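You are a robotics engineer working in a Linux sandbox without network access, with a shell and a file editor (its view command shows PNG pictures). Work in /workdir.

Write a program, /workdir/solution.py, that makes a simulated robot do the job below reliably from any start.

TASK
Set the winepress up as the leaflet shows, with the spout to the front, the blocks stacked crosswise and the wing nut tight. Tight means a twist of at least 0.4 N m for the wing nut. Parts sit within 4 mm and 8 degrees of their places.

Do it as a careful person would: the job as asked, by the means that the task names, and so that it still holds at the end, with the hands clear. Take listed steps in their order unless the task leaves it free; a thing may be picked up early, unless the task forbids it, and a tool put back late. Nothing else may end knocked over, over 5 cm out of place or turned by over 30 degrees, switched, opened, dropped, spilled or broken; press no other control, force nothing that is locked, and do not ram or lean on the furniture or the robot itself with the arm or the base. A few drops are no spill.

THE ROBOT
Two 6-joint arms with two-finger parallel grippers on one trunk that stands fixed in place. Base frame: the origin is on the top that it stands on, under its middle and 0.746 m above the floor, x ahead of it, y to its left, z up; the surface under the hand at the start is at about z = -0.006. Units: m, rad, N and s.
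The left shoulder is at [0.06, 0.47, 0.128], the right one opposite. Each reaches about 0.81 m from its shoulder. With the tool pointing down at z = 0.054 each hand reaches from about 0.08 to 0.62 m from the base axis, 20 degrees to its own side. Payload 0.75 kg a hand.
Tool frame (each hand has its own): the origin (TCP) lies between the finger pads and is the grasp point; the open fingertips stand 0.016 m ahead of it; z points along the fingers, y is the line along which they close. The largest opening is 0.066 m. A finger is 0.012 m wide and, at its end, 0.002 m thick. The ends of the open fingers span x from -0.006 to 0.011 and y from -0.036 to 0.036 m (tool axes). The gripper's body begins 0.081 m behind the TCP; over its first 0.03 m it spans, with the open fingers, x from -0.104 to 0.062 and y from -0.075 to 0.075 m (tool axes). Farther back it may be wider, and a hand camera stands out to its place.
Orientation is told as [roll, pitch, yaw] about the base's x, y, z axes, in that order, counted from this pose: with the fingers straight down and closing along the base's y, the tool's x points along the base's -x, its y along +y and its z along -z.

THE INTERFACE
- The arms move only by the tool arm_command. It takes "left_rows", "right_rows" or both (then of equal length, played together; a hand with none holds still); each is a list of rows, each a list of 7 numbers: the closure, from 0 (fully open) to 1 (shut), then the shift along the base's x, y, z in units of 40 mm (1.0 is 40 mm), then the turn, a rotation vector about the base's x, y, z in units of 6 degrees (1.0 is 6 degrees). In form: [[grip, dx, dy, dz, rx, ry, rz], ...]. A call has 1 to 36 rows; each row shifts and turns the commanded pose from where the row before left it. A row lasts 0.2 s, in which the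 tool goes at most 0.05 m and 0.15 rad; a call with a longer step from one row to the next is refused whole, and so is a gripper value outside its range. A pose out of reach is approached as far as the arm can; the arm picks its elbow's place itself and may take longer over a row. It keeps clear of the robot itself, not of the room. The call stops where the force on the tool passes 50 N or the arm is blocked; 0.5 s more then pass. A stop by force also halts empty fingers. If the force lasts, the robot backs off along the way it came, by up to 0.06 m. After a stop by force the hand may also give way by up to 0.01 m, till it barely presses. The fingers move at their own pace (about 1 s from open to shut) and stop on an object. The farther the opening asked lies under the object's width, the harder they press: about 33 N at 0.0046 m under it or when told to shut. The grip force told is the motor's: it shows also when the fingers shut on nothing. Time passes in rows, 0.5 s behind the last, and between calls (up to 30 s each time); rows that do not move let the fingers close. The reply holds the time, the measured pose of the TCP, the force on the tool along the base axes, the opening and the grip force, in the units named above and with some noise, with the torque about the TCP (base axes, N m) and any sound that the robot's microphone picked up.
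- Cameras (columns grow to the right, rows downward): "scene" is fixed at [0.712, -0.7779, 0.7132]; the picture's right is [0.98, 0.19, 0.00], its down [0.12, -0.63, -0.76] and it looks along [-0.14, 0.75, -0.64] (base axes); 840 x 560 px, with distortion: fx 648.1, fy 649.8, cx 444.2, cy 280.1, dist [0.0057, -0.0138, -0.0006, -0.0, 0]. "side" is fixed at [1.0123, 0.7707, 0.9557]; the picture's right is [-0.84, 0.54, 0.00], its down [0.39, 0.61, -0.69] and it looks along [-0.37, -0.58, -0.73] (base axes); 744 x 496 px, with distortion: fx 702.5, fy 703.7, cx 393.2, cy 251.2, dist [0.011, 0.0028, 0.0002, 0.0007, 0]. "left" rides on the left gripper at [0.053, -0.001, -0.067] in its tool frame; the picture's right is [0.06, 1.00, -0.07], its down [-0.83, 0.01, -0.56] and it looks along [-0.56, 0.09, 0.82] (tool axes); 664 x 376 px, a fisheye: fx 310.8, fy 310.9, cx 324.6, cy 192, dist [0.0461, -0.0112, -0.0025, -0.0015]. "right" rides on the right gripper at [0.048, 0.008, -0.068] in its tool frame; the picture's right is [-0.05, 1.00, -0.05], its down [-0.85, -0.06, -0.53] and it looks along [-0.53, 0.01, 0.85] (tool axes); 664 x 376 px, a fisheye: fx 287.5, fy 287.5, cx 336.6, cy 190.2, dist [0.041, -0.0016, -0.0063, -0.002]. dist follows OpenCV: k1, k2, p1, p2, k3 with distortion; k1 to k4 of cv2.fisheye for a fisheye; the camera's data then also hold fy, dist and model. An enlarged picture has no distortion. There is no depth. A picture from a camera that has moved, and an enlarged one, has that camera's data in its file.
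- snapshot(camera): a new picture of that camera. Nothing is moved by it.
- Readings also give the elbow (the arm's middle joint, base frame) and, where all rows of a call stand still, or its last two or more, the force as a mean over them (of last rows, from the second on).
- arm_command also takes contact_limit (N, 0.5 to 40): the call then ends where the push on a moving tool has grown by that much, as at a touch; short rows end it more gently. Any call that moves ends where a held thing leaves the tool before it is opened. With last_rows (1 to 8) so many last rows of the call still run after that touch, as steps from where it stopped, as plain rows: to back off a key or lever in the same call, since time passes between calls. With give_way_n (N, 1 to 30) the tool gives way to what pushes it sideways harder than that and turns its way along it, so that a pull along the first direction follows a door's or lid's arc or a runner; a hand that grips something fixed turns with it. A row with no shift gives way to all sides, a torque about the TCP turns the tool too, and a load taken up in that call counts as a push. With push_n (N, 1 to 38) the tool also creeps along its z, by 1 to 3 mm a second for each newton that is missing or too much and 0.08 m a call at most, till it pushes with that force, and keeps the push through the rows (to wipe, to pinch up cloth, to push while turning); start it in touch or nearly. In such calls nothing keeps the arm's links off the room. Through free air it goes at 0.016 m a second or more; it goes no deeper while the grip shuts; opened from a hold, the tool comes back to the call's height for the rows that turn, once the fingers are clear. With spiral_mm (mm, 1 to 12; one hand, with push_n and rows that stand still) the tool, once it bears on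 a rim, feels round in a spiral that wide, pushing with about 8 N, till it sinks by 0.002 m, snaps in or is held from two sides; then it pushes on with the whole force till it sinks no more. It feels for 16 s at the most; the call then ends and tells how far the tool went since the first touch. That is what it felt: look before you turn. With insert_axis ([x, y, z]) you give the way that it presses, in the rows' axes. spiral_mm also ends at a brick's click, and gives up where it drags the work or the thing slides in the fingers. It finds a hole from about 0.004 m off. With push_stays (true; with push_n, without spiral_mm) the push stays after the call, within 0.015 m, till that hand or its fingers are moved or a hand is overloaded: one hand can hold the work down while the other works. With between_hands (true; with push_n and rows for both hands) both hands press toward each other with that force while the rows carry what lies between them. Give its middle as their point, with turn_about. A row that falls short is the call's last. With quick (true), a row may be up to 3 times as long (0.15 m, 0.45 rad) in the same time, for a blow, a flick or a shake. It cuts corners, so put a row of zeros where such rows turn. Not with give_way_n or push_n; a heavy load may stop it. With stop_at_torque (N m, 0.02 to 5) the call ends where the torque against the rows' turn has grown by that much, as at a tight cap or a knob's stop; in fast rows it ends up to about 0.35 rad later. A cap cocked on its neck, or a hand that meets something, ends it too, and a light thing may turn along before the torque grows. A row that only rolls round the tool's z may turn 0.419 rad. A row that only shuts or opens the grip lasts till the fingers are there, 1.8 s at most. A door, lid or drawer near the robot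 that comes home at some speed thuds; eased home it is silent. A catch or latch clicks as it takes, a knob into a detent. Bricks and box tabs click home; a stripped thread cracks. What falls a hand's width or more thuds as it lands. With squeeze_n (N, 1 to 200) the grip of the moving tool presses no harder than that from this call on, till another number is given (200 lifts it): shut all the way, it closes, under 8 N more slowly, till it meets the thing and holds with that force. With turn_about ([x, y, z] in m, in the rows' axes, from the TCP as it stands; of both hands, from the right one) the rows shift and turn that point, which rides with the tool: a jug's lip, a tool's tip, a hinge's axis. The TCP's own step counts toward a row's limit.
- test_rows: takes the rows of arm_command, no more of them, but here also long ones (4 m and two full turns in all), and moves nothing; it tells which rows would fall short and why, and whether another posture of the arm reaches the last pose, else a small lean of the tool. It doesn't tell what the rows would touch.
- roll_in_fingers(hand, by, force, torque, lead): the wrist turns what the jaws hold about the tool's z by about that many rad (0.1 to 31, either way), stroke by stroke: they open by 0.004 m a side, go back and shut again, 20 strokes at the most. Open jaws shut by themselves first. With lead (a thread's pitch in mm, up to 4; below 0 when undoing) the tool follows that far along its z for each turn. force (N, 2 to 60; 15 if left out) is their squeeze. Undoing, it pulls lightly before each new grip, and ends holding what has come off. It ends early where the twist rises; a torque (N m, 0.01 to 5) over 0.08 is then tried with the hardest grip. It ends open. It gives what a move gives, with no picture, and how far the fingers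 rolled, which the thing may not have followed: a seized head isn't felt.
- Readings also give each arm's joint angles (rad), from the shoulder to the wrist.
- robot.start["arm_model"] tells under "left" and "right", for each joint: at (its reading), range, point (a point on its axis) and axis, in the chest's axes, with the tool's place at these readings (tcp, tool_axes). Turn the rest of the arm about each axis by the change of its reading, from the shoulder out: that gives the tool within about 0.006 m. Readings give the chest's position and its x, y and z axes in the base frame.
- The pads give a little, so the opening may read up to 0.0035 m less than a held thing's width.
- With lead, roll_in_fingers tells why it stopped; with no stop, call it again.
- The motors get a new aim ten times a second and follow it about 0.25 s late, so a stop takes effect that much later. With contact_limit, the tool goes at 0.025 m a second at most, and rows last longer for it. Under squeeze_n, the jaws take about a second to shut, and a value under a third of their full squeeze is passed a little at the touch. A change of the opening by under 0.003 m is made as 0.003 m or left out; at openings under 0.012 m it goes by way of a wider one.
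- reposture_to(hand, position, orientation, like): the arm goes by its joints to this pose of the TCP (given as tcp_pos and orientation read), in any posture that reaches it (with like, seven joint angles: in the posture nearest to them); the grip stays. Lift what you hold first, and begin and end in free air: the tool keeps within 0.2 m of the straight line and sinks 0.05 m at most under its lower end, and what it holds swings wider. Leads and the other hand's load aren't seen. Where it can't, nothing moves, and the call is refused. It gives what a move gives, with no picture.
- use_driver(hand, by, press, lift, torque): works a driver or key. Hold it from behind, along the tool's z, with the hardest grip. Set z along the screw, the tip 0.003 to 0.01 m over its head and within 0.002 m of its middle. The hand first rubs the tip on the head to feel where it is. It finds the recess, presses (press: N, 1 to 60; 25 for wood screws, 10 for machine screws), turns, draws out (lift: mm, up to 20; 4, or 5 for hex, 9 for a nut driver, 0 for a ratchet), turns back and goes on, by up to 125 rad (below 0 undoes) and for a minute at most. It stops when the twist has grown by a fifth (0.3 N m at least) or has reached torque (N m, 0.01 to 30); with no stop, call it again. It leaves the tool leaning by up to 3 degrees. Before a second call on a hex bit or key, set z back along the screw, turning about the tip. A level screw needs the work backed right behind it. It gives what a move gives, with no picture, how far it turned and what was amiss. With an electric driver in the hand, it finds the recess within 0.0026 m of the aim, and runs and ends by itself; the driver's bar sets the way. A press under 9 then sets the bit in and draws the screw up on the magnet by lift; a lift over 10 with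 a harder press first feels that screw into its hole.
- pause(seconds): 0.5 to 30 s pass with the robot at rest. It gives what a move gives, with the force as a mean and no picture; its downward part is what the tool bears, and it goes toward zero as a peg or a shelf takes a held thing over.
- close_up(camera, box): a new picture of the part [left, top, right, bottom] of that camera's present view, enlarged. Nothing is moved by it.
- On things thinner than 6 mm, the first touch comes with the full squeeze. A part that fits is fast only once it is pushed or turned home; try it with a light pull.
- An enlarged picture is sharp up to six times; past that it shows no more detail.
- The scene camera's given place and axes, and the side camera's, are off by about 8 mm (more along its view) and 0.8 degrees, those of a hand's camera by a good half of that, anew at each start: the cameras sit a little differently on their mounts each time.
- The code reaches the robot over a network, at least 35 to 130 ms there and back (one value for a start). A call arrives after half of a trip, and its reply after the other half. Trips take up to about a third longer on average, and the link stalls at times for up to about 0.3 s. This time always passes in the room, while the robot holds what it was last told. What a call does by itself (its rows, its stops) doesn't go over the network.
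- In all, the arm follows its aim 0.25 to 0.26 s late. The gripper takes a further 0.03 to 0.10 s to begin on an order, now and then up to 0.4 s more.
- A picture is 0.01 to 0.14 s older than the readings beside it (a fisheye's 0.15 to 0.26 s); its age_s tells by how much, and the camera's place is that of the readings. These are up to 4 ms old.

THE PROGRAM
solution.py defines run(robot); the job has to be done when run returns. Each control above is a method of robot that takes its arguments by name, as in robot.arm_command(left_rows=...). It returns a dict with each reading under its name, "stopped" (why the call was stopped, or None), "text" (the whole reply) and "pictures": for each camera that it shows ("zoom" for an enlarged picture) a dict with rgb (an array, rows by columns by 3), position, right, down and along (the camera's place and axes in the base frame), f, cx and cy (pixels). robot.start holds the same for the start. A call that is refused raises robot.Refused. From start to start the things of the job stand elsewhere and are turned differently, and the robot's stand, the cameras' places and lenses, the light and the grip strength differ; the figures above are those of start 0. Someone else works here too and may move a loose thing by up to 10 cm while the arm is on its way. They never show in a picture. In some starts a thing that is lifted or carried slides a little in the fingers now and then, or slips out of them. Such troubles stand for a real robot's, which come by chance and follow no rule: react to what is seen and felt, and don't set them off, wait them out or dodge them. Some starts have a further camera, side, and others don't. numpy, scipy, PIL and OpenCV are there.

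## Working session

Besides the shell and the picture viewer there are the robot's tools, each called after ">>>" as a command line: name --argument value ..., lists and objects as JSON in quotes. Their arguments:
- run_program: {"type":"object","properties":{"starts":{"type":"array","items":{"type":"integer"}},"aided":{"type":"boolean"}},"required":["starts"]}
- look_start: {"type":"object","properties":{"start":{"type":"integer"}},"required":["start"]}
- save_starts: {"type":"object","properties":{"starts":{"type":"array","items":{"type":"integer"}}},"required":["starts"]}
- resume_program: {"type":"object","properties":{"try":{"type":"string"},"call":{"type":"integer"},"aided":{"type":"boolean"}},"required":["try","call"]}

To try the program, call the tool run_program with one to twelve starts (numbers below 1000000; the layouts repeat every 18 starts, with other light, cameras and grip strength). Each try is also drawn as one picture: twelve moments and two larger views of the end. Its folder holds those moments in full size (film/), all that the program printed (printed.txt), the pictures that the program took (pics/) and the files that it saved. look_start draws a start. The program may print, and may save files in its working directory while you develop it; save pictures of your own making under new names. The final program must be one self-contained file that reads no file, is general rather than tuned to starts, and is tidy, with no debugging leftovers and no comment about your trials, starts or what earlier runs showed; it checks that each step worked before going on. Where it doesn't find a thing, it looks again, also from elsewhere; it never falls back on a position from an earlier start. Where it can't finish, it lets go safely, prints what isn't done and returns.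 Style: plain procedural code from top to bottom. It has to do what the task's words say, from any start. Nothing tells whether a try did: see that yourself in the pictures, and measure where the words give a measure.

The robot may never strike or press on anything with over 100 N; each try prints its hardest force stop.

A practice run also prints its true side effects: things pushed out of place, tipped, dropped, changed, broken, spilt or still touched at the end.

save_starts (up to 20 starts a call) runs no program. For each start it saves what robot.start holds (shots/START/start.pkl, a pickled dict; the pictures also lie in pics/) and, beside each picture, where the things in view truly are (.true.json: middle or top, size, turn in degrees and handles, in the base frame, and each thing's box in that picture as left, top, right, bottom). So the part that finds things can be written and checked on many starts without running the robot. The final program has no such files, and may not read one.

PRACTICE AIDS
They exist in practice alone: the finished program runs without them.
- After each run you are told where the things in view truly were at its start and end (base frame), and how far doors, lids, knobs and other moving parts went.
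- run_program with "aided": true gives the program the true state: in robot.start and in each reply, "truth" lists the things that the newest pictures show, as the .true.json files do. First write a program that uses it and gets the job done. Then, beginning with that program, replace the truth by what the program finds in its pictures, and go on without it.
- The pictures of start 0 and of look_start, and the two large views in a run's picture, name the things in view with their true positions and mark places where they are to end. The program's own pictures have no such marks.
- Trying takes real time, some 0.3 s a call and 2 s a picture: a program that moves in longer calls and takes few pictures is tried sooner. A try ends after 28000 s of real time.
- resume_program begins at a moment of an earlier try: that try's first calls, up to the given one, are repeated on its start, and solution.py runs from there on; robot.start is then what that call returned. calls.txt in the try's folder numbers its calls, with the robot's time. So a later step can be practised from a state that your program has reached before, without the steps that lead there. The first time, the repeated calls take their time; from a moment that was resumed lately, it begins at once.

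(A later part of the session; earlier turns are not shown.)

```bash
cd /workdir && sed -n 1,150p src/e_motion.py
```

```text
# ---------------------------------------------------------------- moving an arm

STIFFNESS = np.array([200, 137, 310, 80, 130, 40])
TORQUE_NOISE = np.array([0.8, 0.8, 0.5, 0.1, 0.1, 0.1])
PAD = np.array([0.003, 0, 0.009])
FULL_OPENING = 0.066


def send(hand, steps):
    """Plays shifts and turns with the present closure. One that is too long for a row is split up."""
    rows = []
    for step in steps:
        count = int(max(norm(step[:3]) / 0.046, norm(step[3:]) / 0.14)) + 1
        rows += [[state["closure"][hand], *map(float, step / count / np.repeat([0.04, 6 * DEG], 3))]] * count
    for first in range(0, len(rows), 36):
        note(state["robot"].arm_command(**{f"{hand}_rows": rows[first:first + 36]}))
        if state["reply"]["stopped"]:
            raise Trouble(f"the {hand} arm stopped: {state['reply']['stopped']}")


def open_to(hand, opening):
    closure = float(np.clip(1 - opening / FULL_OPENING, 0, 1))
    if abs(closure - state["closure"][hand]) > 0.02:
        state["closure"][hand] = closure
        send(hand, np.zeros((3, 6)))


def weight(hand):
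    """Force and torque about the TCP from what the hand holds."""
    name = held(hand)
    if name is None:
        return np.zeros(6)
    force = -9.81 * state["mass"][kind(name)] * Z
    return np.r_[force, np.cross(place(name)[:3, 3] - tool(hand)[:3, 3], force)]


def torque_bounds(hand, joints):
    """The motor torques at which the joints begin to turn backward and forward."""
    pose, lifting = links(hand, joints)[2], -jacobian(hand, joints).T @ weight(hand)
    reach = norm((apply(pose, -HAND_LENGTH * Z) - SHOULDER[hand])[:2])
    middle = np.array([0, 0.34 - 2.7 * reach, -0.2, 0, 0, 0]) + lifting
    width = np.array([0.45, 0.45 + 5.3 * reach, 1.7, 0.1, 0.35, 0.08]) + 0.2 * np.abs(lifting)
    return np.array([middle - width, middle + width])


def motor_torques(hand):
    """What the motors spend now. The robot tells the part that goes into friction as a force at the wrist."""
    force = np.array(state["reply"].get(f"{hand}_mean force", reading(hand, "ft_force")))
    torque = reading(hand, "torque") - np.cross(HAND_LENGTH * read_pose(hand)[:3, 2], force - weight(hand)[:3])
    return -jacobian(hand, read_joints(hand)).T @ np.r_[force, torque]


def check_reach(hand, within):
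    if not np.all(within):
        raise Trouble(f"out of the {hand} arm's reach")


def drive(hand, path):
    """Follows joint angles, a row each. The aim leads every joint by what it takes to overcome its friction."""
    check_reach(hand, np.isfinite(path))
    last, torque = read_joints(hand), motor_torques(hand)
    surprise = torque - (state["aim"].get(hand, last) - last) * STIFFNESS
    lead, senses = torque - 0.65 * np.clip(surprise, -TORQUE_NOISE, TORQUE_NOISE), np.zeros(6)
    aims = [last + lead / STIFFNESS]
    for joints in path:
        backward, forward = torque_bounds(hand, joints)
        moving = np.abs(joints - last) > 0.0012
        senses = np.where(moving, np.sign(joints - last), senses)
        lead = np.select([senses < 0, senses > 0], [backward, forward], np.clip(lead, backward, forward))
        if len(aims) == 1:
            aims.append(last + lead / STIFFNESS)
        last = np.where(moving, joints, last)
        aims.append(joints + lead / STIFFNESS)
    state["aim"][hand] = aims[-1]
    poses = links(hand, np.array(aims + aims[-1:] * 2))[2]
    send(hand, [difference(b, a) for a, b in zip(poses, poses[1:])])


def weigh(hand):
    """Learns the mass of a part from the torque with which the shoulder has just lifted it."""
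    what, lever = kind(held(hand)), norm((place(held(hand))[:3, 3] - SHOULDER[hand])[:2])
    more = (torque_bounds(hand, read_joints(hand))[0] - motor_torques(hand))[1] / (11.8 * lever)
    state["mass"][what] = np.clip(state["mass"][what] + more / (1 + (0.2 / MASS[what]) ** 2), 0.5 * MASS[what], 1.4 * MASS[what])


def glide(hand, pose, stride=0.012):
    """Goes to a pose so that the tool, or the part that it holds, moves in a straight line."""
    pivot = state["belief"].get(held(hand), frame())
    step = difference(pose @ pivot, tool(hand) @ pivot)
    count = int(max(norm(step[:3]) / stride, norm(step[3:]) / (5 * stride))) + 1
    path = joints_for(hand, nudged(tool(hand) @ pivot, step * np.arange(1, count + 1)[:, None] / count) @ inverse(pivot))
    within = np.isfinite(strain(path, spare=0))
    check_reach(hand, within[within.argmax():].all() and np.abs(np.diff([read_joints(hand), *path], axis=0)).max() < 0.7)
    drive(hand, path)


def settle(hand, pose, level=0.0009, height=0.0015):
    """Glides to a pose and corrects a few times, until the readings are within these bounds of it."""
    for count in range(5):
        miss = difference(pose, tool(hand))
        if norm(miss[:2]) < level and abs(miss[2]) < height and norm(miss[3:]) < 0.012:
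            return
        if count > 1 and norm(miss[:3]) > 0.011:
            raise Trouble(f"something is in the {hand} hand's way")
        glide(hand, pose)


# ---------------------------------------------------------------- keeping clear

LOWEST = np.array([-2.5, -1.2, 0.8, -2.9, 0.12, -2.95])
HIGHEST = np.array([2.5, 1.19, 2.8, 2.9, 1.97, 2.95])
BERTH = 0.03
EASINGS = np.arange(0, 10.1, 0.5) * DEG
TIP_POINTS = SHAPES["finger+"]["points"][SHAPES["finger+"]["sharp"]]


def strain(joints, spare=1.0):
    """A cost that grows toward the joints' limits, the stretched elbow and the straight wrist, and is infinite at them."""
    room = np.minimum(joints - LOWEST, HIGHEST - joints) - spare * np.array([0.1, 0.03, 0.13, 0.15, 0.12, 0.15])
    cost = (np.maximum(1 - room / [0.3, 0.15, 0.25, 0.8, 0.25, 0.5], 0) ** 2) @ [1, 1, 2, 1, 1, 1]
    return np.where((room > 0).all(-1), cost, np.inf)


def skin(name):
    return SHAPES[kind(name)]["skin"] * factors(name)


def middle_of(name):
    return apply(place(name), skin(name).mean(0))


def from_spindle(name):
    return norm((middle_of(name) - place("stand")[:3, 3])[:2])


def obstacles(*without):
    return cKDTree(np.vstack([-Z] + [apply(place(name), skin(name)) for name in known(THINGS[1:]) if name not in without]))


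def over_board(points, border=0.0):
    return (np.abs(apply(inverse(place("board")), points)[..., :2]) < factors("board")[:2] * BOARD_SIZE / 2 - border).all(-1)


def clearance(points, tree, horizon):
    ground = place("board")[2, 3] - 0.0115 * ~over_board(points, -0.005) if known(["board"]) else 0.02
    return np.minimum(tree.query(points, distance_upper_bound=horizon)[0], points[..., 2] - ground)


def room(hand, joints, opening, tree, horizon, load=np.zeros((0, 3))):
    """For each posture, how far the points of the fingertips and the load, and the arm's balls, are from other things."""
```

```bash
cd /workdir && cat > dev/e18.py <<'EOF'
def _run(robot):
    begin(robot)
    for hand in HANDS: fit(prepared(state["lenses"][hand], hand), fingers(hand))
    attempt(survey); attempt(slide_between_arms); attempt(make_room); attempt(find_front)
    for s in ('pan','basket','moon'): attempt(fill,s)
EOF
python3 build.py dev/tools.py dev/hooks.py dev/e18.py
```

```text
(no output)
```

>>> run_program --starts '[214]' --aided true

```text
start 214: the simulator could not run this start; take another
```

```bash
cd /workdir; ls runs | tail -3; ls runs/060* 2>/dev/null | head; df -h /workdir /tmp | cat; free -g; nproc
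```

```text
059_start216
059_start217
060_start214
drives.pkl
log.txt
p0002.pkl
p0002.png
p0004.pkl
p0004.png
p0006.pkl
p0006.png
p0008.pkl
p0008.png
Filesystem      Size  Used Avail Use% Mounted on
/dev/vda        252G   15G   67G  19% /
/dev/vda        252G   15G   67G  19% /
               total        used        free      shared  buff/cache   available
Mem:               3           0           3           0           0           3
Swap:              0           0           0
2
```

```bash
cd /workdir && ls runs/060_start214 | tr '\n' ' '; echo; cut -c1-260 runs/060_start214/log.txt | tail -40; cat runs/060_start214/printed.txt runs/060_start214/calls.txt 2>/dev/null | tail
```

```text
drives.pkl log.txt p0002.pkl p0002.png p0004.pkl p0004.png p0006.pkl p0006.png p0008.pkl p0008.png p0009.pkl p0009.png p0010.pkl p0010.png p0011.pkl p0011.png p0012.pkl p0012.png p0014.pkl p0014.png p0015.pkl p0015.png p0017.pkl p0017.png p0018.pkl p0018.png p0020.pkl p0020.png p0022.pkl p0022.png p0024.pkl p0024.png p0026.pkl p0026.png p0027.pkl p0027.png p0028.pkl p0028.png p0029.pkl p0029.png p0031.pkl p0031.png p0033.pkl p0033.png p0035.pkl p0035.png p0037.pkl p0037.png p0038.pkl p0038.png p0039.pkl p0039.png p0040.pkl p0040.png pics printed.txt rows.pkl solution.py start.pkl 
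c1 t6   travel left [ 0.8 -0.9 -3.9  1.6  0.4 -0.2]
c3 t9   travel left [-0.2 -2.4  5.6 -0.7 -0.3 -0.3]
c5 t11   travel right [ 1.1 -0.5 -3.8  0.   0.3 -0. ]
c7 t15   travel right [ 1.7 -0.8  5.9  1.  -0.1  0. ]
c11 t6   look left f-left:83 f+left:87 stand:77 basket:80 block1:81 block2:56 block3:82 block4:79 | stand true [-0.  0.  0.] y0 t0 err [-0.  0.  0.] y0 t0
c11 t9   look left f-left:80 f+left:84 basket:71 block1:80 block2:77 block3:77 block4:63 | stand true [-0.  0.  0.] y0 t0 err [ 0. -0. -0.] y0 t0
c11 t11   look right f-righ:74 f+righ:80 stand:73 pan:43 basket:77 block1:79 block2:65 block3:80 block4:74 | stand true [-0.  0.  0.] y0 t0 err [ 0. -0.  0.] y0 t0
c11 t15   look right f-righ:76 f+righ:82 stand:78 pan:55 block1:63 block2:81 | stand true [-0.  0.  0.] y0 t0 err [ 0. -0.  0.] y0 t0
c13 t50   travel left [-2.5 -0.8 -7.6  0.6  0.5 -0.1]
c14 t50   look left f-left:76 f+left:84 stand:73 pan:57 moon1:47 block3:79 nut:55 | stand true [-0.  0.  0.] y0 t0 err [0. 0. 0.] y0 t0
c16 t53   travel right [-0.7 -0.4 -0.8 -0.1  0.1 -0.3]
c17 t53   look right f-righ:68 f+righ:75 stand:76 pan:51 basket:56 moon1:58 block1:73 block2:74 block3:73 block4:63 nut:73 | stand true [-0.  0.  0.] y0 t0 err [ 0. -0.  0.] y0 t0
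c19 t64   travel left [-0.1 -2.3  0.7  0.4 -0.3 -0.4]
c21 t68   travel left [ 1.3  0.8  2.6 -0.7 -0.4  0.3]
c23 t71   travel right [-0.4 -1.  -5.7 -0.4  0.4  0.6]
c25 t74   travel right [ 1.4 -0.7  4.8  0.5 -0.4 -0.3]
c29 t64   look left f-left:82 f+left:86 stand:73 basket:78 block1:79 block2:77 block3:75 block4:84 | stand true [-0.  0.  0.] y0 t0 err [0. 0. 0.] y0 t0
c29 t68   look left f-left:83 f+left:85 block1:75 block2:83 block3:73 block4:82 | stand true [-0.  0.  0.] y0 t0 err [ 0. -0.  0.] y0 t0
c29 t71   look right f-righ:77 f+righ:84 stand:76 pan:54 basket:61 moon1:56 moon2:64 block1:79 block2:69 block3:82 block4:61 nut:75 | stand true [-0.  0.  0.] y0 t0 err [ 0. -0.  0.] y0 t0
c29 t74   look right f-righ:77 f+righ:85 stand:75 pan:51 moon1:72 moon2:59 block3:70 nut:70 | stand true [-0.  0.  0.] y0 t0 err [0. 0. 0.] y0 t0
c30 t82   travel left [-2.2  1.2 -5.6  1.4  0.2  0.1]
c32 t85   travel left [ 1.1 -1.9  4.  -0.5  0.2 -0.2]
c34 t90   travel right [ 0.7  0.5 -5.3 -0.9  0.2 -0. ]
c36 t93   travel right [-0.9  0.4  3.5  0.2  0.1 -0.1]
c40 t82   look left f-left:80 f+left:87 stand:65 pan:45 basket:73 block1:74 block2:66 block3:76 block4:77 | stand true [-0.  0.  0.] y0 t0 err [ 0. -0. -0.] y0 t0
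c40 t85   look left f-left:80 f+left:79 stand:70 basket:66 block4:78 | stand true [-0.  0.  0.] y0 t0 err [ 0. -0.  0.] y0 t0
c40 t90   look right f-righ:75 f+righ:81 stand:71 pan:43 basket:68 moon2:53 block3:52 nut:54 | stand true [-0.  0.  0.] y0 t0 err [ 0. -0.  0.] y0 t0
c40 t93   look right f-righ:77 f+righ:82 stand:79 pan:49 basket:62 moon1:74 moon2:59 block1:75 block2:71 block3:62 block4:59 nut:72 | stand true [-0.  0.  0.] y0 t0 err [-0.  0.  0.] y0 t0
c40 t93 SURVEY missing [] s 0.959/0.956 [ 1.  1. -1.] front -0 wall 136
c40 t93 PLAN 1.8 left block 3 goal
c40 t93 PLAN 11.3 left block 3 goal
c40 t93 PLAN 1.8 left block 3 goal
```

```bash
cd /workdir && export OMP_NUM_THREADS=1 OPENBLAS_NUM_THREADS=1; free -m; cat runs/060_start214/printed.txt; cat dev/off.py | cut -c1-200; cat > tmp/mem.py <<'EOF'
exec(open('dev/off.py').read())
import resource,time
restore('060_start214',40)
rss=lambda:resource.getrusage(resource.RUSAGE_SELF).ru_maxrss//1024
print(known(),rss())
_bp=best_plan
def best_plan(n,g):
    t=time.time(); r=_bp(n,g); print(n,len(g),'cost %.1f'%r[0],'rss',rss(),'t %.1f'%(time.time()-t),flush=True); return r
def move_aside(*a): print('aside',a)
def slide_stand(*a): print('slide',a)
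slide_between_arms()
EOF
timeout 300 python3 tmp/mem.py; echo rc $?
```

```text
               total        used        free      shared  buff/cache   available
Mem:            3983         398        3457          13         403        3585
Swap:              0           0           0
import os,sys,json,pickle,glob,time,types
os.system('python3 /workdir/build.py')
exec(compile(open('/workdir/dev/sol.py').read(),'/workdir/dev/sol.py','exec')); exec(compile(open('/workdir/dev/tools.py').read(),'/workdir/dev/tools.py','exec'))
np.set_printoptions(precision=2,suppress=True,linewidth=220)
def start_of(n):
    st=pickle.load(open(f'/workdir/shots/{n}/start.pkl','rb')); T=[]
    for f in glob.glob(f'/workdir/shots/{n}/pics/*.true.json'):
        for t in json.load(open(f))['things']:
            if not any(t['centre']==u['centre'] for u in T): T.append(t)
    begin(types.SimpleNamespace(start=st)); return (st,*true_poses(T))
def fmt(m): return ' '.join(f"{k.replace(' ','')}:{v:.2f}" for k,v in m.items())
def restore(run,name):
    d=glob.glob(f'/workdir/runs/{run}')[0]; name=f'p{name:04d}' if isinstance(name,int) else name
    st=pickle.load(open(d+'/start.pkl','rb')); begin(types.SimpleNamespace(start=st)); D=pickle.load(open(f'{d}/{name}.pkl','rb')); state.update(D['state']); state['truth']=D['truth']
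    if 'view' in D: return prepared(dict(D['view'],rgb=cv2.imread(f'{d}/{name}.png')[...,::-1].copy()),D['view']['camera'])
def drives(run):
    f=open(f'/workdir/runs/{run}/drives.pkl','rb'); L=[]
    while True:
        try: L.append(pickle.load(f))
        except EOFError: return L
def rows(run):
    f=open(f'/workdir/runs/{run}/rows.pkl','rb'); L=[]
    while True:
        try: L.append(pickle.load(f))
        except EOFError: return L
['board', 'leaflet', 'stand', 'pan', 'basket', 'moon 1', 'moon 2', 'block 1', 'block 2', 'block 3', 'block 4', 'nut'] 138
block 3 82 cost 1.8 rss 138 t 1.0
block 3 82 cost 11.2 rss 164 t 2.8
aside ('block 3', array([ 0.46, -0.05,  0.01]))
block 2 82 cost 4.1 rss 164 t 1.8
block 2 82 cost 2.1 rss 164 t 1.0
slide (array([-0.01,  0.05,  0.  ]),)
rc 0
```

```bash
cd /workdir && python3 build.py dev/tools.py dev/hooks.py dev/e18.py && tail -6 solution.py
```

```text
def _run(robot):
    begin(robot)
    for hand in HANDS: fit(prepared(state["lenses"][hand], hand), fingers(hand))
    attempt(survey); attempt(slide_between_arms); attempt(make_room); attempt(find_front)
    for s in ('pan','basket','moon'): attempt(fill,s)
```

>>> run_program --starts '[232,214]' --aided true

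```text
start 232: the program ran to its end; ended at 441 s after 267 calls; force stops 0; side effects: none; picture: runs/061_start232/film.png
truly, at the start (base frame, m): winepress stand middle [0.448, -0.093, 0.111], turned 80.0 degrees; juice pan middle [0.459, -0.341, 0.022], turned 91.0 degrees; pulp basket middle [0.416, 0.119, 0.044], turned 40.0 degrees; half moon board middle [0.387, -0.491, 0.023], turned 132.0 degrees; half moon board middle [0.628, -0.445, 0.023], turned -160.0 degrees; press block middle [0.584, 0.051, 0.018], turned -9.0 degrees; press block middle [0.559, 0.113, 0.018], turned 16.0 degrees; press block middle [0.555, 0.177, 0.018], turned -170.0 degrees; press block middle [0.567, 0.229, 0.018], turned -156.0 degrees; pressure plate middle [0.379, 0.25, 0.02], turned -69.0 degrees; wing nut middle [0.575, -0.313, 0.025], turned 78.0 degrees; winepress leaflet middle [0.202, -0.098, 0.13], turned 94.0 degrees; winepress work board middle [0.496, -0.11, 0.003], turned 89.0 degrees
truly, at the end (base frame, m): winepress stand middle [0.455, -0.053, 0.111], turned 85.0 degrees; juice pan middle [0.486, -0.056, 0.054], turned 83.0 degrees; pulp basket middle [0.473, -0.055, 0.081], turned -95.0 degrees; half moon board middle [0.475, -0.031, 0.114], turned 85.0 degrees; half moon board middle [0.471, -0.078, 0.114], turned -95.0 degrees; press block middle [0.645, 0.162, 0.018], turned -59.0 degrees; press block middle [0.559, 0.113, 0.018], turned 16.0 degrees; press block middle [0.555, 0.177, 0.018], turned -170.0 degrees; press block middle [0.567, 0.229, 0.018], turned -156.0 degrees; pressure plate middle [0.379, 0.25, 0.02], turned -69.0 degrees; wing nut middle [0.575, -0.313, 0.025], turned 78.0 degrees; winepress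 work board middle [0.496, -0.11, 0.003], turned 89.0 degrees; winepress leaflet middle [0.202, -0.098, 0.13], turned 94.0 degrees
Mishap: the pan is not where it was.

start 214: the program ran to its end; ended at 584 s after 331 calls; force stops 0; side effects: none; picture: runs/061_start214/film.png
truly, at the start (base frame, m): winepress stand middle [0.448, -0.093, 0.111], turned 80.0 degrees; juice pan middle [0.459, -0.341, 0.022], turned 91.0 degrees; pulp basket middle [0.416, 0.119, 0.044], turned 40.0 degrees; half moon board middle [0.387, -0.491, 0.023], turned 132.0 degrees; half moon board middle [0.628, -0.445, 0.023], turned -160.0 degrees; press block middle [0.584, 0.051, 0.018], turned -9.0 degrees; press block middle [0.559, 0.113, 0.018], turned 16.0 degrees; press block middle [0.555, 0.177, 0.018], turned -170.0 degrees; press block middle [0.567, 0.229, 0.018], turned -156.0 degrees; pressure plate middle [0.379, 0.25, 0.02], turned -69.0 degrees; wing nut middle [0.575, -0.313, 0.025], turned 78.0 degrees; winepress leaflet middle [0.202, -0.098, 0.13], turned 94.0 degrees; yellow t-shirt middle [0.423, 0.622, 0.029], its own corners (two of the hem, then the upper outer ends) [[0.502, 0.625, -0.002], [0.43, 0.618, -0.002], [0.376, 0.722, -0.002], [0.476, 0.544, -0.002]], the middle of its top edge [0.34, 0.646, 0.002], 21% lying open; winepress work board middle [0.496, -0.11, 0.003], turned 89.0 degrees
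truly, at the end (base frame, m): winepress stand middle [0.427, -0.085, 0.111], turned 80.0 degrees; juice pan middle [0.456, -0.089, 0.054], turned 80.0 degrees; pulp basket middle [0.444, -0.087, 0.081], turned 80.0 degrees; half moon board middle [0.449, -0.065, 0.114], turned 80.0 degrees; half moon board middle [0.442, -0.11, 0.114], turned -100.0 degrees; press block middle [0.584, 0.051, 0.018], turned -9.0 degrees; press block middle [0.558, 0.113, 0.018], turned 16.0 degrees; press block middle [0.555, 0.178, 0.018], turned -170.0 degrees; press block middle [0.567, 0.229, 0.018], turned -156.0 degrees; pressure plate middle [0.379, 0.251, 0.02], turned -69.0 degrees; wing nut middle [0.575, -0.313, 0.025], turned 78.0 degrees; winepress work board middle [0.496, -0.11, 0.003], turned 89.0 degrees; winepress leaflet middle [0.202, -0.098, 0.13], turned 94.0 degrees
Mishap: something is in the left hand's way.
Mishap: something is in the left hand's way.
Mishap: something is in the left hand's way.
Mishap: something is in the left hand's way.
Mishap: the basket is not where it was.
Mishap: the right arm stopped: stopped in row 6 (right hand): the held thing left the tool; the commanded pose is now the measured one.
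```

```bash
cd /workdir; python3 build.py final; grep -v "travel" runs/061_start214/log.txt | cut -c1-250 | sed -n 14,110p
```

```text
c40 t93   look right f-righ:77 f+righ:82 stand:77 pan:45 basket:67 moon1:72 moon2:59 block1:72 block2:71 block3:61 nut:74 | stand true [-0.  0.  0.] y0 t0 err [ 0. -0.  0.] y0 t0
c40 t93 SURVEY missing [] s 0.959/0.956 [ 0.  1. -1.] front -0 wall 142
c40 t93 PLAN 1.9 left block 3 goal
c40 t93 PLAN 11.3 left block 3 goal
c40 t93 PLAN 1.9 left block 3 goal
c42 t103   look right f-righ:69 f+righ:76 stand:77 pan:49 basket:57 moon1:65 block1:72 block2:74 block3:71 block4:63 plate:56 nut:75 | stand true [-0.  0.  0.] y0 t0 err [ 0. -0.  0.] y0 t0
c42 t103 PICK block 3 left at [584.9  51.6   7.7] grip [21.1  0.  11. ] tilt 45 wall 154
c45 t110   look left f-left:76 f+left:81 stand:67 block1:87 block2:80 block3:86 block4:66 | block 3 true [165.4 -90.7  -0.1] y-89 t0 err [0.2 0.8 0.3] y-0 t0
c46 t113   glide left [-2.4 -7.2 16.2 -1.3 -1.2 -0.5]
c47 t114   glide left [-2.9 -5.9 15.5 -1.5 -0.7  0. ]
c47 t114 PRINT Mishap: something is in the left hand's way.
c47 t114 RECOVER
c47 t114 SURVEY missing [] s 0.957/0.956 [-0.  1.  0.] front -0 wall 168
c47 t114 PLAN 2.4 left block 3 goal
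c47 t114 PLAN 10.8 left block 3 goal
c47 t114 PLAN 2.4 left block 3 goal
c47 t114 PICK block 3 left at [584.1  51.3   9.1] grip [-21.1   0.   11. ] tilt 52 wall 173
c50 t124   look left f-left:74 f+left:83 block2:83 block3:78 | block 3 true [165.4 -90.7  -0.1] y-89 t0 err [0.2 0.8 0.3] y-0 t0
c52 t128   glide left [ 2.   5.3 -0.  -0.1  0.1  0.4]
c53 t129   glide left [3.  2.8 2.6 0.1 0.2 0.6]
c54 t131   glide left [ 2.4  0.1  5.2 -0.  -0.3 -0.1]
c55 t132   glide left [ 0.6 -1.5  1.8 -0.5 -0.7 -0.3]
c56 t134   glide left [-0.3  0.1  0.9 -0.3 -0.1  0.3]
c57 t134   look left f-left:81 f+left:83 block2:76 block3:82 | block 3 true [165.4 -90.7  -0.1] y-89 t0 err [0.  0.8 0.3] y-0 t0
c58 t136   glide left [ 0.7 -6.4 25.2 -1.8 -1.4 -0.3]
c59 t138   glide left [ 1.5 -7.  25.9 -2.  -1.7 -0.4]
c59 t138 PRINT Mishap: something is in the left hand's way.
c59 t138 RECOVER
c59 t138 SURVEY missing [] s 0.957/0.956 [-0.  1.  1.] front -0 basket [-45.  26. -23.] y-12 wall 224
c59 t138 PLAN 4.5 left block 3 goal
c59 t138 PLAN 10.7 left block 3 goal
c59 t138 PLAN 4.5 left block 3 goal
c59 t138 PICK block 3 left at [583.9  51.1   9.3] grip [30.6 -0.  11. ] tilt 37 wall 231
c62 t150   look left f-left:82 f+left:82 stand:64 block1:69 block2:86 block3:84 block4:31 | block 3 true [165.4 -90.7  -0.1] y-89 t0 err [0.1 0.8 0.4] y-0 t0
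c64 t154   glide left [-1.7 -0.6  1.   0.2 -0.1 -0.4]
c65 t154   look left f-left:80 f+left:79 stand:61 block1:86 block2:85 block3:85 | block 3 true [165.4 -90.7  -0.1] y-89 t0 err [0.  0.7 0.4] y-0 t0
c66 t156   glide left [ 0.6 -8.9 24.5 -2.1 -1.5 -0.6]
c67 t158   glide left [ 0.3 -6.2 24.3 -2.2 -1.5  0.6]
c67 t158 PRINT Mishap: something is in the left hand's way.
c67 t158 RECOVER
c67 t158 SURVEY missing [] s 0.957/0.956 [-0.  1.  1.] front -0 basket [-11.  12.   1.] y-12 wall 270
c67 t158 PLAN 5.4 left block 3 goal
c67 t158 PLAN 10.5 left block 3 goal
c67 t158 PLAN 5.4 left block 3 goal
c67 t158 PICK block 3 left at [583.8  51.1   9.4] grip [-21.   0.  11.] tilt 52 wall 277
c70 t170   look left f-left:76 f+left:82 block2:84 block3:78 | block 3 true [165.4 -90.7  -0.1] y-89 t0 err [-0.1  0.9  0.4] y-0 t0
c72 t175   glide left [ 2.3 -1.9 21.7 -2.2 -1.7  0.3]
c73 t176   glide left [ 2.3 -0.9 20.9 -1.8 -0.7  0.5]
c73 t176 PRINT Mishap: something is in the left hand's way.
c73 t176 RECOVER
c73 t176 SURVEY missing [] s 0.957/0.956 [-0.  1.  1.] front -0 basket [-20.  20.   1.] y-23 wall 315
c73 t176 PLAN 7.5 left block 3 goal
c73 t176 PLAN 10.5 left block 3 goal
c73 t176 PLAN 7.5 left block 3 goal
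c73 t176 PICK block 3 left at [583.7  51.    9.5] grip [30.6  0.  11. ] tilt 37 wall 322
c76 t189   look left f-left:47 f+left:25 stand:5 block1:6 block2:4 block3:6 block4:3 | block 3 true [165.4 -90.7  -0.1] y-89 t0 err [-0.1  0.9  0.4] y-0 t0
c78 t189   look left f-left:46 f+left:24 stand:4 block1:5 block2:4 block3:5 block4:4 | block 3 true [165.4 -90.7  -0.1] y-89 t0 err [-0.1  0.9  0.4] y-0 t0
c78 t189   look scene stand:77 pan:89 basket:13 block1:71 block2:78 block3:85 f-left:74 f+left:85 | block 3 true [165.4 -90.7  -0.1] y-89 t0 err [0.1 0.5 0.4] y-0 t0
c80 t189   look left f-left:47 f+left:25 stand:4 block1:5 block2:4 block3:6 block4:3 | block 3 true [165.4 -90.7  -0.1] y-89 t0 err [0.1 0.5 0.4] y-0 t0
c80 t189   look scene stand:79 basket:9 block1:85 block2:80 block3:85 block4:72 f-left:72 f+left:85 | block 3 true [165.4 -90.7  -0.1] y-89 t0 err [0.1 0.6 0.4] y-0 t0
c80 t189 PRINT Mishap: the basket is not where it was.
c80 t189 RECOVER
c91 t195   look left f-left:85 f+left:87 stand:79 block1:80 block2:60 block3:71 block4:81 plate:68 nut:54 | block 3 true [165.4 -90.7  -0.1] y-89 t0 err [0.  0.6 0.4] y-0 t0
c91 t198   look left f-left:80 f+left:84 block1:73 block2:78 block3:77 block4:60 plate:75 | block 3 true [165.4 -90.7  -0.1] y-89 t0 err [0.  0.6 0.4] y-0 t0
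c91 t202   look right f-righ:76 f+righ:78 stand:70 pan:49 moon2:62 block1:59 block2:77 block3:61 block4:71 nut:65 | block 3 true [165.4 -90.7  -0.1] y-89 t0 err [0.  0.6 0.4] y-0 t0
c91 t205   look right f-righ:77 f+righ:82 stand:77 pan:54 moon1:71 moon2:70 block2:61 block3:81 nut:74 | block 3 true [165.4 -90.7  -0.1] y-89 t0 err [0.  0.6 0.4] y-0 t0
c91 t205 SURVEY missing [] s 0.956/0.956 [0. 1. 1.] front -0 wall 381
c91 t205 PLAN 14.0 left block 3 goal
c91 t205 PLAN 3.4 left block 3 goal
c91 t205 PLAN 9.2 left block 2 goal
c91 t205 PLAN 1.1 left block 2 goal
c93 t226   look left f-left:76 f+left:84 stand:75 pan:57 moon1:48 block3:80 nut:58 | block 3 true [165.4 -90.7  -0.1] y-89 t0 err [0.1 0.6 0.4] y-0 t0
c95 t232   look right f-righ:82 f+righ:79 stand:76 basket:51 block1:67 block2:75 block3:80 block4:29 plate:52 f+left:59 | block 3 true [165.4 -90.7  -0.1] y-89 t0 err [0.1 0.5 0.4] y-0 t0
c97 t237   glide right [-1.3 -0.9 -3.4 -0.   0.5 -0.1]
c98 t237   look right f-righ:80 f+righ:81 stand:66 basket:48 block2:65 block3:75 plate:60 | block 3 true [165.4 -90.7  -0.1] y-89 t0 err [ 0.2 -0.   0.3] y-0 t0
c99 t239   glide right [ 0.5 -0.5 -0.6  0.1 -0.3 -0. ]
c100 t240   shut right 0.0106
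c101 t242   glide right [12.6 -9.   0.1 -0.  -0.2 -2.2]
c103 t242   look right f-righ:78 f+righ:80 stand:58 basket:40 block2:55 block3:75 plate:61 | block 3 true [165.7 -97.7  -0.1] y-89 t0 err [2.4 3.8 0.3] y1 t0
c103 t242   look scene stand:77 pan:89 basket:71 block1:69 block2:81 block3:88 | block 3 true [165.7 -97.7  -0.1] y-89 t0 err [0.6 1.6 0.3] y0 t0
c104 t245   glide right [ 6.8 -5.2 -0.4  0.1 -0.1 -1. ]
c106 t245   look right f-righ:74 f+righ:79 stand:58 basket:45 block2:66 block3:78 plate:60 | block 3 true [ 159.9 -110.9   -0.1] y-89 t0 err [0.9 1.  0.3] y0 t0
c106 t245   look scene stand:77 pan:87 basket:69 block2:77 block3:86 | block 3 true [ 159.9 -110.9   -0.1] y-89 t0 err [0.4 0.3 0.3] y-0 t0
c109 t252   glide right [-3.4  2.2 -1.7 -0.2  0.2  0.7]
c112 t252   look right f-righ:79 f+righ:75 stand:70 basket:44 block1:76 block2:79 block3:80 block4:48 plate:62 | block 3 true [ 161.2 -112.7   -0.1] y-89 t0 err [-0.7 -0.   0.3] y-0 t0
c112 t252   look left stand:75 pan:55 basket:74 moon1:61 nut:62 f-righ:83 f+righ:81 | block 3 true [ 161.2 -112.7   -0.1] y-89 t0 err [0.2 0.3 0.3] y-0 t0
c112 t252   look scene stand:72 pan:88 basket:70 block2:78 block3:86 | block 3 true [ 161.2 -112.7   -0.1] y-89 t0 err [0.1 0.2 0.2] y-0 t0
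c112 t252 SLID [-20.  10.   0.] went [-21.   8.   0.   0.  -0.   0.] reach [0.678, 0.543] [([0.427, -0.085], 80.0, 0)]
c112 t252 SURVEY missing [] s 0.956/0.956 [0. 0. 1.] front -0 wall 452
c115 t259   look right f-righ:67 f+righ:76 stand:76 pan:49 basket:59 moon1:63 block1:57 block2:74 block3:64 block4:62 plate:64 nut:74 | block 3 true [ 161.2 -112.7   -0.1] y-89 t0 err [0.1 0.3 0.2] y-0 t0
c118 t259   look left stand:77 pan:49 basket:71 moon1:71 nut:76 | block 3 true [ 161.2 -112.7   -0.1] y-89 t0 err [0.1 0.2 0.2] y-0 t0
c118 t259   look right stand:74 basket:65 block1:83 block2:83 block3:80 block4:78 | block 3 true [ 161.2 -112.7   -0.1] y-89 t0 err [0.2 0.3 0.2] y-0 t0
c118 t259   look scene stand:77 pan:88 basket:70 block2:78 block3:86 | block 3 true [ 161.2 -112.7   -0.1] y-89 t0 err [0.2 0.3 0.2] y-0 t0
c118 t259 TURN stand 0.0
c118 t259 SURVEY missing [] s 0.956/0.956 [0. 0. 1.] front -0 wall 462
c118 t259 STEP pan
c118 t259 PLAN 0.2 right pan goal
```

```bash
cd /workdir && export OMP_NUM_THREADS=1 OPENBLAS_NUM_THREADS=1; cat > tmp/t214.py <<'EOF'
exec(open('dev/off.py').read())
d='runs/061_start214'
for f in sorted(glob.glob(d+'/p0*.pkl')):
    c=int(f[-8:-4])
    if c>95: break
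    D=pickle.load(open(f,'rb'))
    B=D['state']['belief']
    print(c,D['view']['camera'],[(t['centre'],t['yaw'],t['tilt']) for t in D['truth'] or [] if t['name']=='pulp basket'],(B['basket'][:3,3]*1e3).round() if 'basket' in B else '', [k for k in THINGS if k not in B][:3])
for D in drives('061_start214'):
    if 42<D['c']<78:
        restore('061_start214',42)
        print(D['c'],D['h'],D['by'][-4:-2],'room now %.0f'%(least_room(D['h'],D['q'][None],0.04,obstacles('block 3'))[0]*1e3),'path',(least_room(D['h'],D['path'],0.04,obstacles('block 3'))*1e3).round())
for c,kw,r,_ in rows('061_start214'):
    if 42<c<78: print(c,r['left_tcp_pos'],r['left_ft_force'],np.round(r['left_joint angles'],2))
EOF
python3 tmp/t214.py; python3 dev/show.py raw cols=2 w=600 061_start214 42 45 50 57 65 78
```

```text
2 left [([0.416, 0.119, 0.044], 40.0, 0)]  ['board', 'leaflet', 'stand']
4 left [([0.416, 0.119, 0.044], 40.0, 0)]  ['board', 'leaflet', 'stand']
6 right [([0.416, 0.119, 0.044], 40.0, 0)]  ['board', 'leaflet', 'stand']
8 right [([0.416, 0.119, 0.044], 40.0, 0)]  ['board', 'leaflet', 'stand']
9 scene [([0.416, 0.119, 0.044], 40.0, 0)]  ['board', 'leaflet', 'stand']
10 scene [([0.416, 0.119, 0.044], 40.0, 0)]  ['board', 'leaflet', 'stand']
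11 scene [([0.416, 0.119, 0.044], 40.0, 0)]  ['board', 'leaflet', 'stand']
12 scene [([0.416, 0.119, 0.044], 40.0, 0)] [417. 119.   8.] ['board', 'leaflet', 'plate']
14 left [([0.416, 0.119, 0.044], 40.0, 0)] [417. 119.   8.] ['board', 'leaflet', 'plate']
15 left [([0.416, 0.119, 0.044], 40.0, 0)] [417. 119.   8.] ['board', 'leaflet', 'plate']
17 right [([0.416, 0.119, 0.044], 40.0, 0)] [417. 119.   8.] ['board', 'leaflet', 'plate']
18 right [([0.416, 0.119, 0.044], 40.0, 0)] [416. 120.   8.] ['board', 'leaflet', 'plate']
20 left [([0.416, 0.119, 0.044], 40.0, 0)] [416. 120.   8.] ['plate']
22 left [([0.416, 0.119, 0.044], 40.0, 0)] [416. 120.   8.] ['plate']
24 right [([0.416, 0.119, 0.044], 40.0, 0)] [416. 120.   8.] ['plate']
26 right [([0.416, 0.119, 0.044], 40.0, 0)] [416. 120.   8.] ['plate']
27 scene [([0.416, 0.119, 0.044], 40.0, 0)] [416. 120.   8.] ['plate']
28 scene [([0.416, 0.119, 0.044], 40.0, 0)] [416. 120.   8.] ['plate']
29 scene [([0.416, 0.119, 0.044], 40.0, 0)] [416. 120.   8.] ['plate']
31 left [([0.416, 0.119, 0.044], 40.0, 0)] [416. 120.   8.] ['plate']
33 left [([0.416, 0.119, 0.044], 40.0, 0)] [416. 120.   8.] ['plate']
35 right [([0.416, 0.119, 0.044], 40.0, 0)] [416. 120.   8.] ['plate']
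37 right [([0.416, 0.119, 0.044], 40.0, 0)] [416. 120.   8.] ['plate']
38 scene [([0.416, 0.119, 0.044], 40.0, 0)] [416. 120.   8.] ['plate']
39 scene [([0.416, 0.119, 0.044], 40.0, 0)] [416. 120.   8.] ['plate']
40 scene [([0.416, 0.119, 0.044], 40.0, 0)] [416. 120.   8.] ['plate']
42 right [([0.416, 0.119, 0.044], 40.0, 0)] [416. 120.   8.] []
45 left [([0.416, 0.119, 0.044], 40.0, 0)] [416. 120.   8.] []
50 left [([0.434, 0.106, 0.055], 48.0, 14)] [416. 120.   9.] []
57 left [([0.461, 0.093, 0.068], 52.0, 52)] [416. 120.   9.] []
62 left [([0.421, 0.115, 0.044], 46.0, 0)] [416. 119.   9.] []
65 left [([0.427, 0.107, 0.044], 52.0, 0)] [416. 119.   9.] []
70 left [([0.436, 0.099, 0.044], 63.0, 0)] [416. 119.   9.] []
76 left [([0.443, 0.095, 0.044], 67.0, 0)] [416. 119.   9.] []
77 left [([0.443, 0.095, 0.044], 67.0, 0)] [416. 119.   9.] []
78 scene [([0.443, 0.095, 0.044], 67.0, 0)] [416. 119.   9.] []
79 left [([0.443, 0.095, 0.044], 67.0, 0)] [416. 119.  10.] []
80 scene [([0.443, 0.095, 0.044], 67.0, 0)] [416. 119.  10.] []
82 left [([0.443, 0.095, 0.044], 67.0, 0)]  ['basket']
84 left [([0.443, 0.095, 0.044], 67.0, 0)]  ['basket']
86 right [([0.443, 0.095, 0.044], 67.0, 0)]  ['basket']
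88 right [([0.443, 0.095, 0.044], 67.0, 0)]  ['basket']
89 scene [([0.443, 0.095, 0.044], 67.0, 0)]  ['basket']
90 scene [([0.443, 0.095, 0.044], 67.0, 0)]  ['basket']
91 scene [([0.443, 0.095, 0.044], 67.0, 0)]  ['basket']
93 left [([0.443, 0.095, 0.044], 67.0, 0)] [444.  95.  10.] []
95 right [([0.443, 0.095, 0.044], 67.0, 0)] [444.  95.  10.] []
44 left ['g', 'travel'] room now -5 path [30. 30. 30. 30. 30. 30. 30. 30. 30. 30. 30. 30. 30. 30. 26.  8.]
46 left ['g', 'glide'] room now 16 path [-1.  6. 13.]
47 left ['g', 'glide'] room now 15 path [14. 13.]
49 left ['g', 'travel'] room now 22 path [18. 22.]
52 left ['g', 'glide'] room now 24 path [27. 29. 30. 24.]
53 left ['g', 'glide'] room now 27 path [24.]
54 left ['g', 'glide'] room now 29 path [24.]
55 left ['g', 'glide'] room now 25 path [24.]
56 left ['g', 'glide'] room now 25 path [24.]
58 left ['g', 'glide'] room now 28 path [14.  4.]
59 left ['g', 'glide'] room now 28 path [20. 12.  4.]
61 left ['g', 'travel'] room now -5 path [30. 30. 30. 30. 30. 30. 25.]
64 left ['g', 'glide'] room now 8 path [-5.  1.  9.]
66 left ['g', 'glide'] room now 19 path [10. 11.  5.]
67 left ['g', 'glide'] room now 18 path [17. 13.  5.]
69 left ['g', 'travel'] room now 20 path [19. 21. 22.]
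72 left ['g', 'glide'] room now 30 path [26. 29. 30. 24.]
73 left ['g', 'glide'] room now 30 path [30. 24.]
75 left ['g', 'travel'] room now 3 path [30. 30. 30. 30. 30. 30. 24.]
43 [0.3311, 0.3461, 0.2832] [11.5, -6.6, 8.3] [ 0.43 -0.24  0.    1.65  0.    1.66  0.41]
44 [0.5275, 0.0647, 0.0691] [-5.2, 7.0, 1.8] [ 0.86  0.65  0.    1.32 -0.78  0.69  1.18]
46 [0.5502, 0.0509, 0.0667] [-13.8, 9.1, 13.8] [ 0.84  0.73  0.    1.21 -0.76  0.66  1.15]
47 [0.5497, 0.0522, 0.066] [-2.7, -1.0, 12.9] [ 0.84  0.73  0.    1.21 -0.75  0.67  1.15]
48 [0.5497, 0.0523, 0.0667] [-4.5, 5.4, 2.1] [ 0.84  0.72  0.    1.21 -0.75  0.67  1.15]
49 [0.5633, 0.0536, 0.0766] [3.6, -11.6, 14.1] [ 0.83  0.71  0.    1.27 -1.01  0.57  1.38]
51 [0.5651, 0.0566, 0.0758] [-5.2, 0.5, 10.3] [ 0.83  0.71  0.    1.27 -1.01  0.57  1.38]
52 [0.5945, 0.0572, 0.0486] [-14.6, 15.1, 4.5] [ 0.79  0.84  0.    1.1  -0.91  0.61  1.23]
53 [0.5956, 0.0546, 0.0512] [-15.9, 18.9, 3.0] [ 0.8   0.85  0.    1.08 -0.9   0.63  1.22]
54 [0.595, 0.0519, 0.0538] [18.0, -19.2, -5.3] [ 0.8   0.85  0.    1.08 -0.91  0.62  1.22]
55 [0.5932, 0.0503, 0.0504] [12.8, -11.5, 5.0] [ 0.8   0.85  0.    1.1  -0.94  0.6   1.25]
56 [0.5923, 0.0519, 0.0495] [-13.7, 16.1, 3.9] [ 0.8   0.85  0.    1.09 -0.92  0.62  1.24]
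58 [0.6011, 0.0441, 0.0522] [-3.9, 1.9, 10.7] [ 0.8   0.88  0.    1.04 -0.93  0.6   1.25]
59 [0.6019, 0.0435, 0.0529] [-1.7, -0.2, 12.2] [ 0.8   0.88  0.    1.04 -0.94  0.6   1.26]
60 [0.6019, 0.0434, 0.0528] [-3.7, 4.5, -0.4] [ 0.8   0.88  0.    1.04 -0.94  0.6   1.26]
61 [0.5212, 0.0701, 0.0608] [15.2, -16.9, -3.2] [ 0.83  0.66  0.    1.29 -0.57  0.74  1.  ]
63 [0.5209, 0.0699, 0.0617] [15.5, -17.8, -2.9] [ 0.83  0.65  0.    1.29 -0.57  0.74  1.  ]
64 [0.544, 0.0584, 0.0532] [-17.9, 17.1, 4.8] [ 0.82  0.76  0.    1.12 -0.52  0.79  0.91]
66 [0.5522, 0.0494, 0.0532] [-13.7, 9.9, 14.4] [ 0.81  0.78  0.    1.09 -0.53  0.76  0.93]
67 [0.5519, 0.0521, 0.053] [9.7, -14.3, 16.8] [ 0.81  0.78  0.    1.1  -0.54  0.76  0.96]
68 [0.5521, 0.052, 0.0554] [4.6, -5.6, 3.9] [ 0.82  0.78  0.    1.1  -0.54  0.76  0.96]
69 [0.564, 0.0572, 0.0782] [10.5, -16.0, 3.8] [ 0.83  0.7   0.    1.29 -1.03  0.57  1.4 ]
71 [0.5636, 0.0582, 0.0786] [2.3, -3.9, 2.1] [ 0.83  0.7   0.    1.29 -1.04  0.56  1.4 ]
72 [0.5948, 0.0496, 0.0703] [-9.2, 9.0, 13.2] [ 0.8   0.82  0.    1.1  -0.94  0.61  1.27]
73 [0.5948, 0.0505, 0.0695] [-10.3, 10.9, 10.8] [ 0.8   0.82  0.    1.08 -0.9   0.62  1.23]
74 [0.5961, 0.0508, 0.0716] [5.3, -6.4, 2.5] [ 0.8   0.82  0.    1.08 -0.9   0.63  1.24]
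75 [0.5242, 0.0682, 0.0682] [17.0, -16.9, -3.0] [ 0.83  0.66  0.    1.25 -0.55  0.77  0.97]
```

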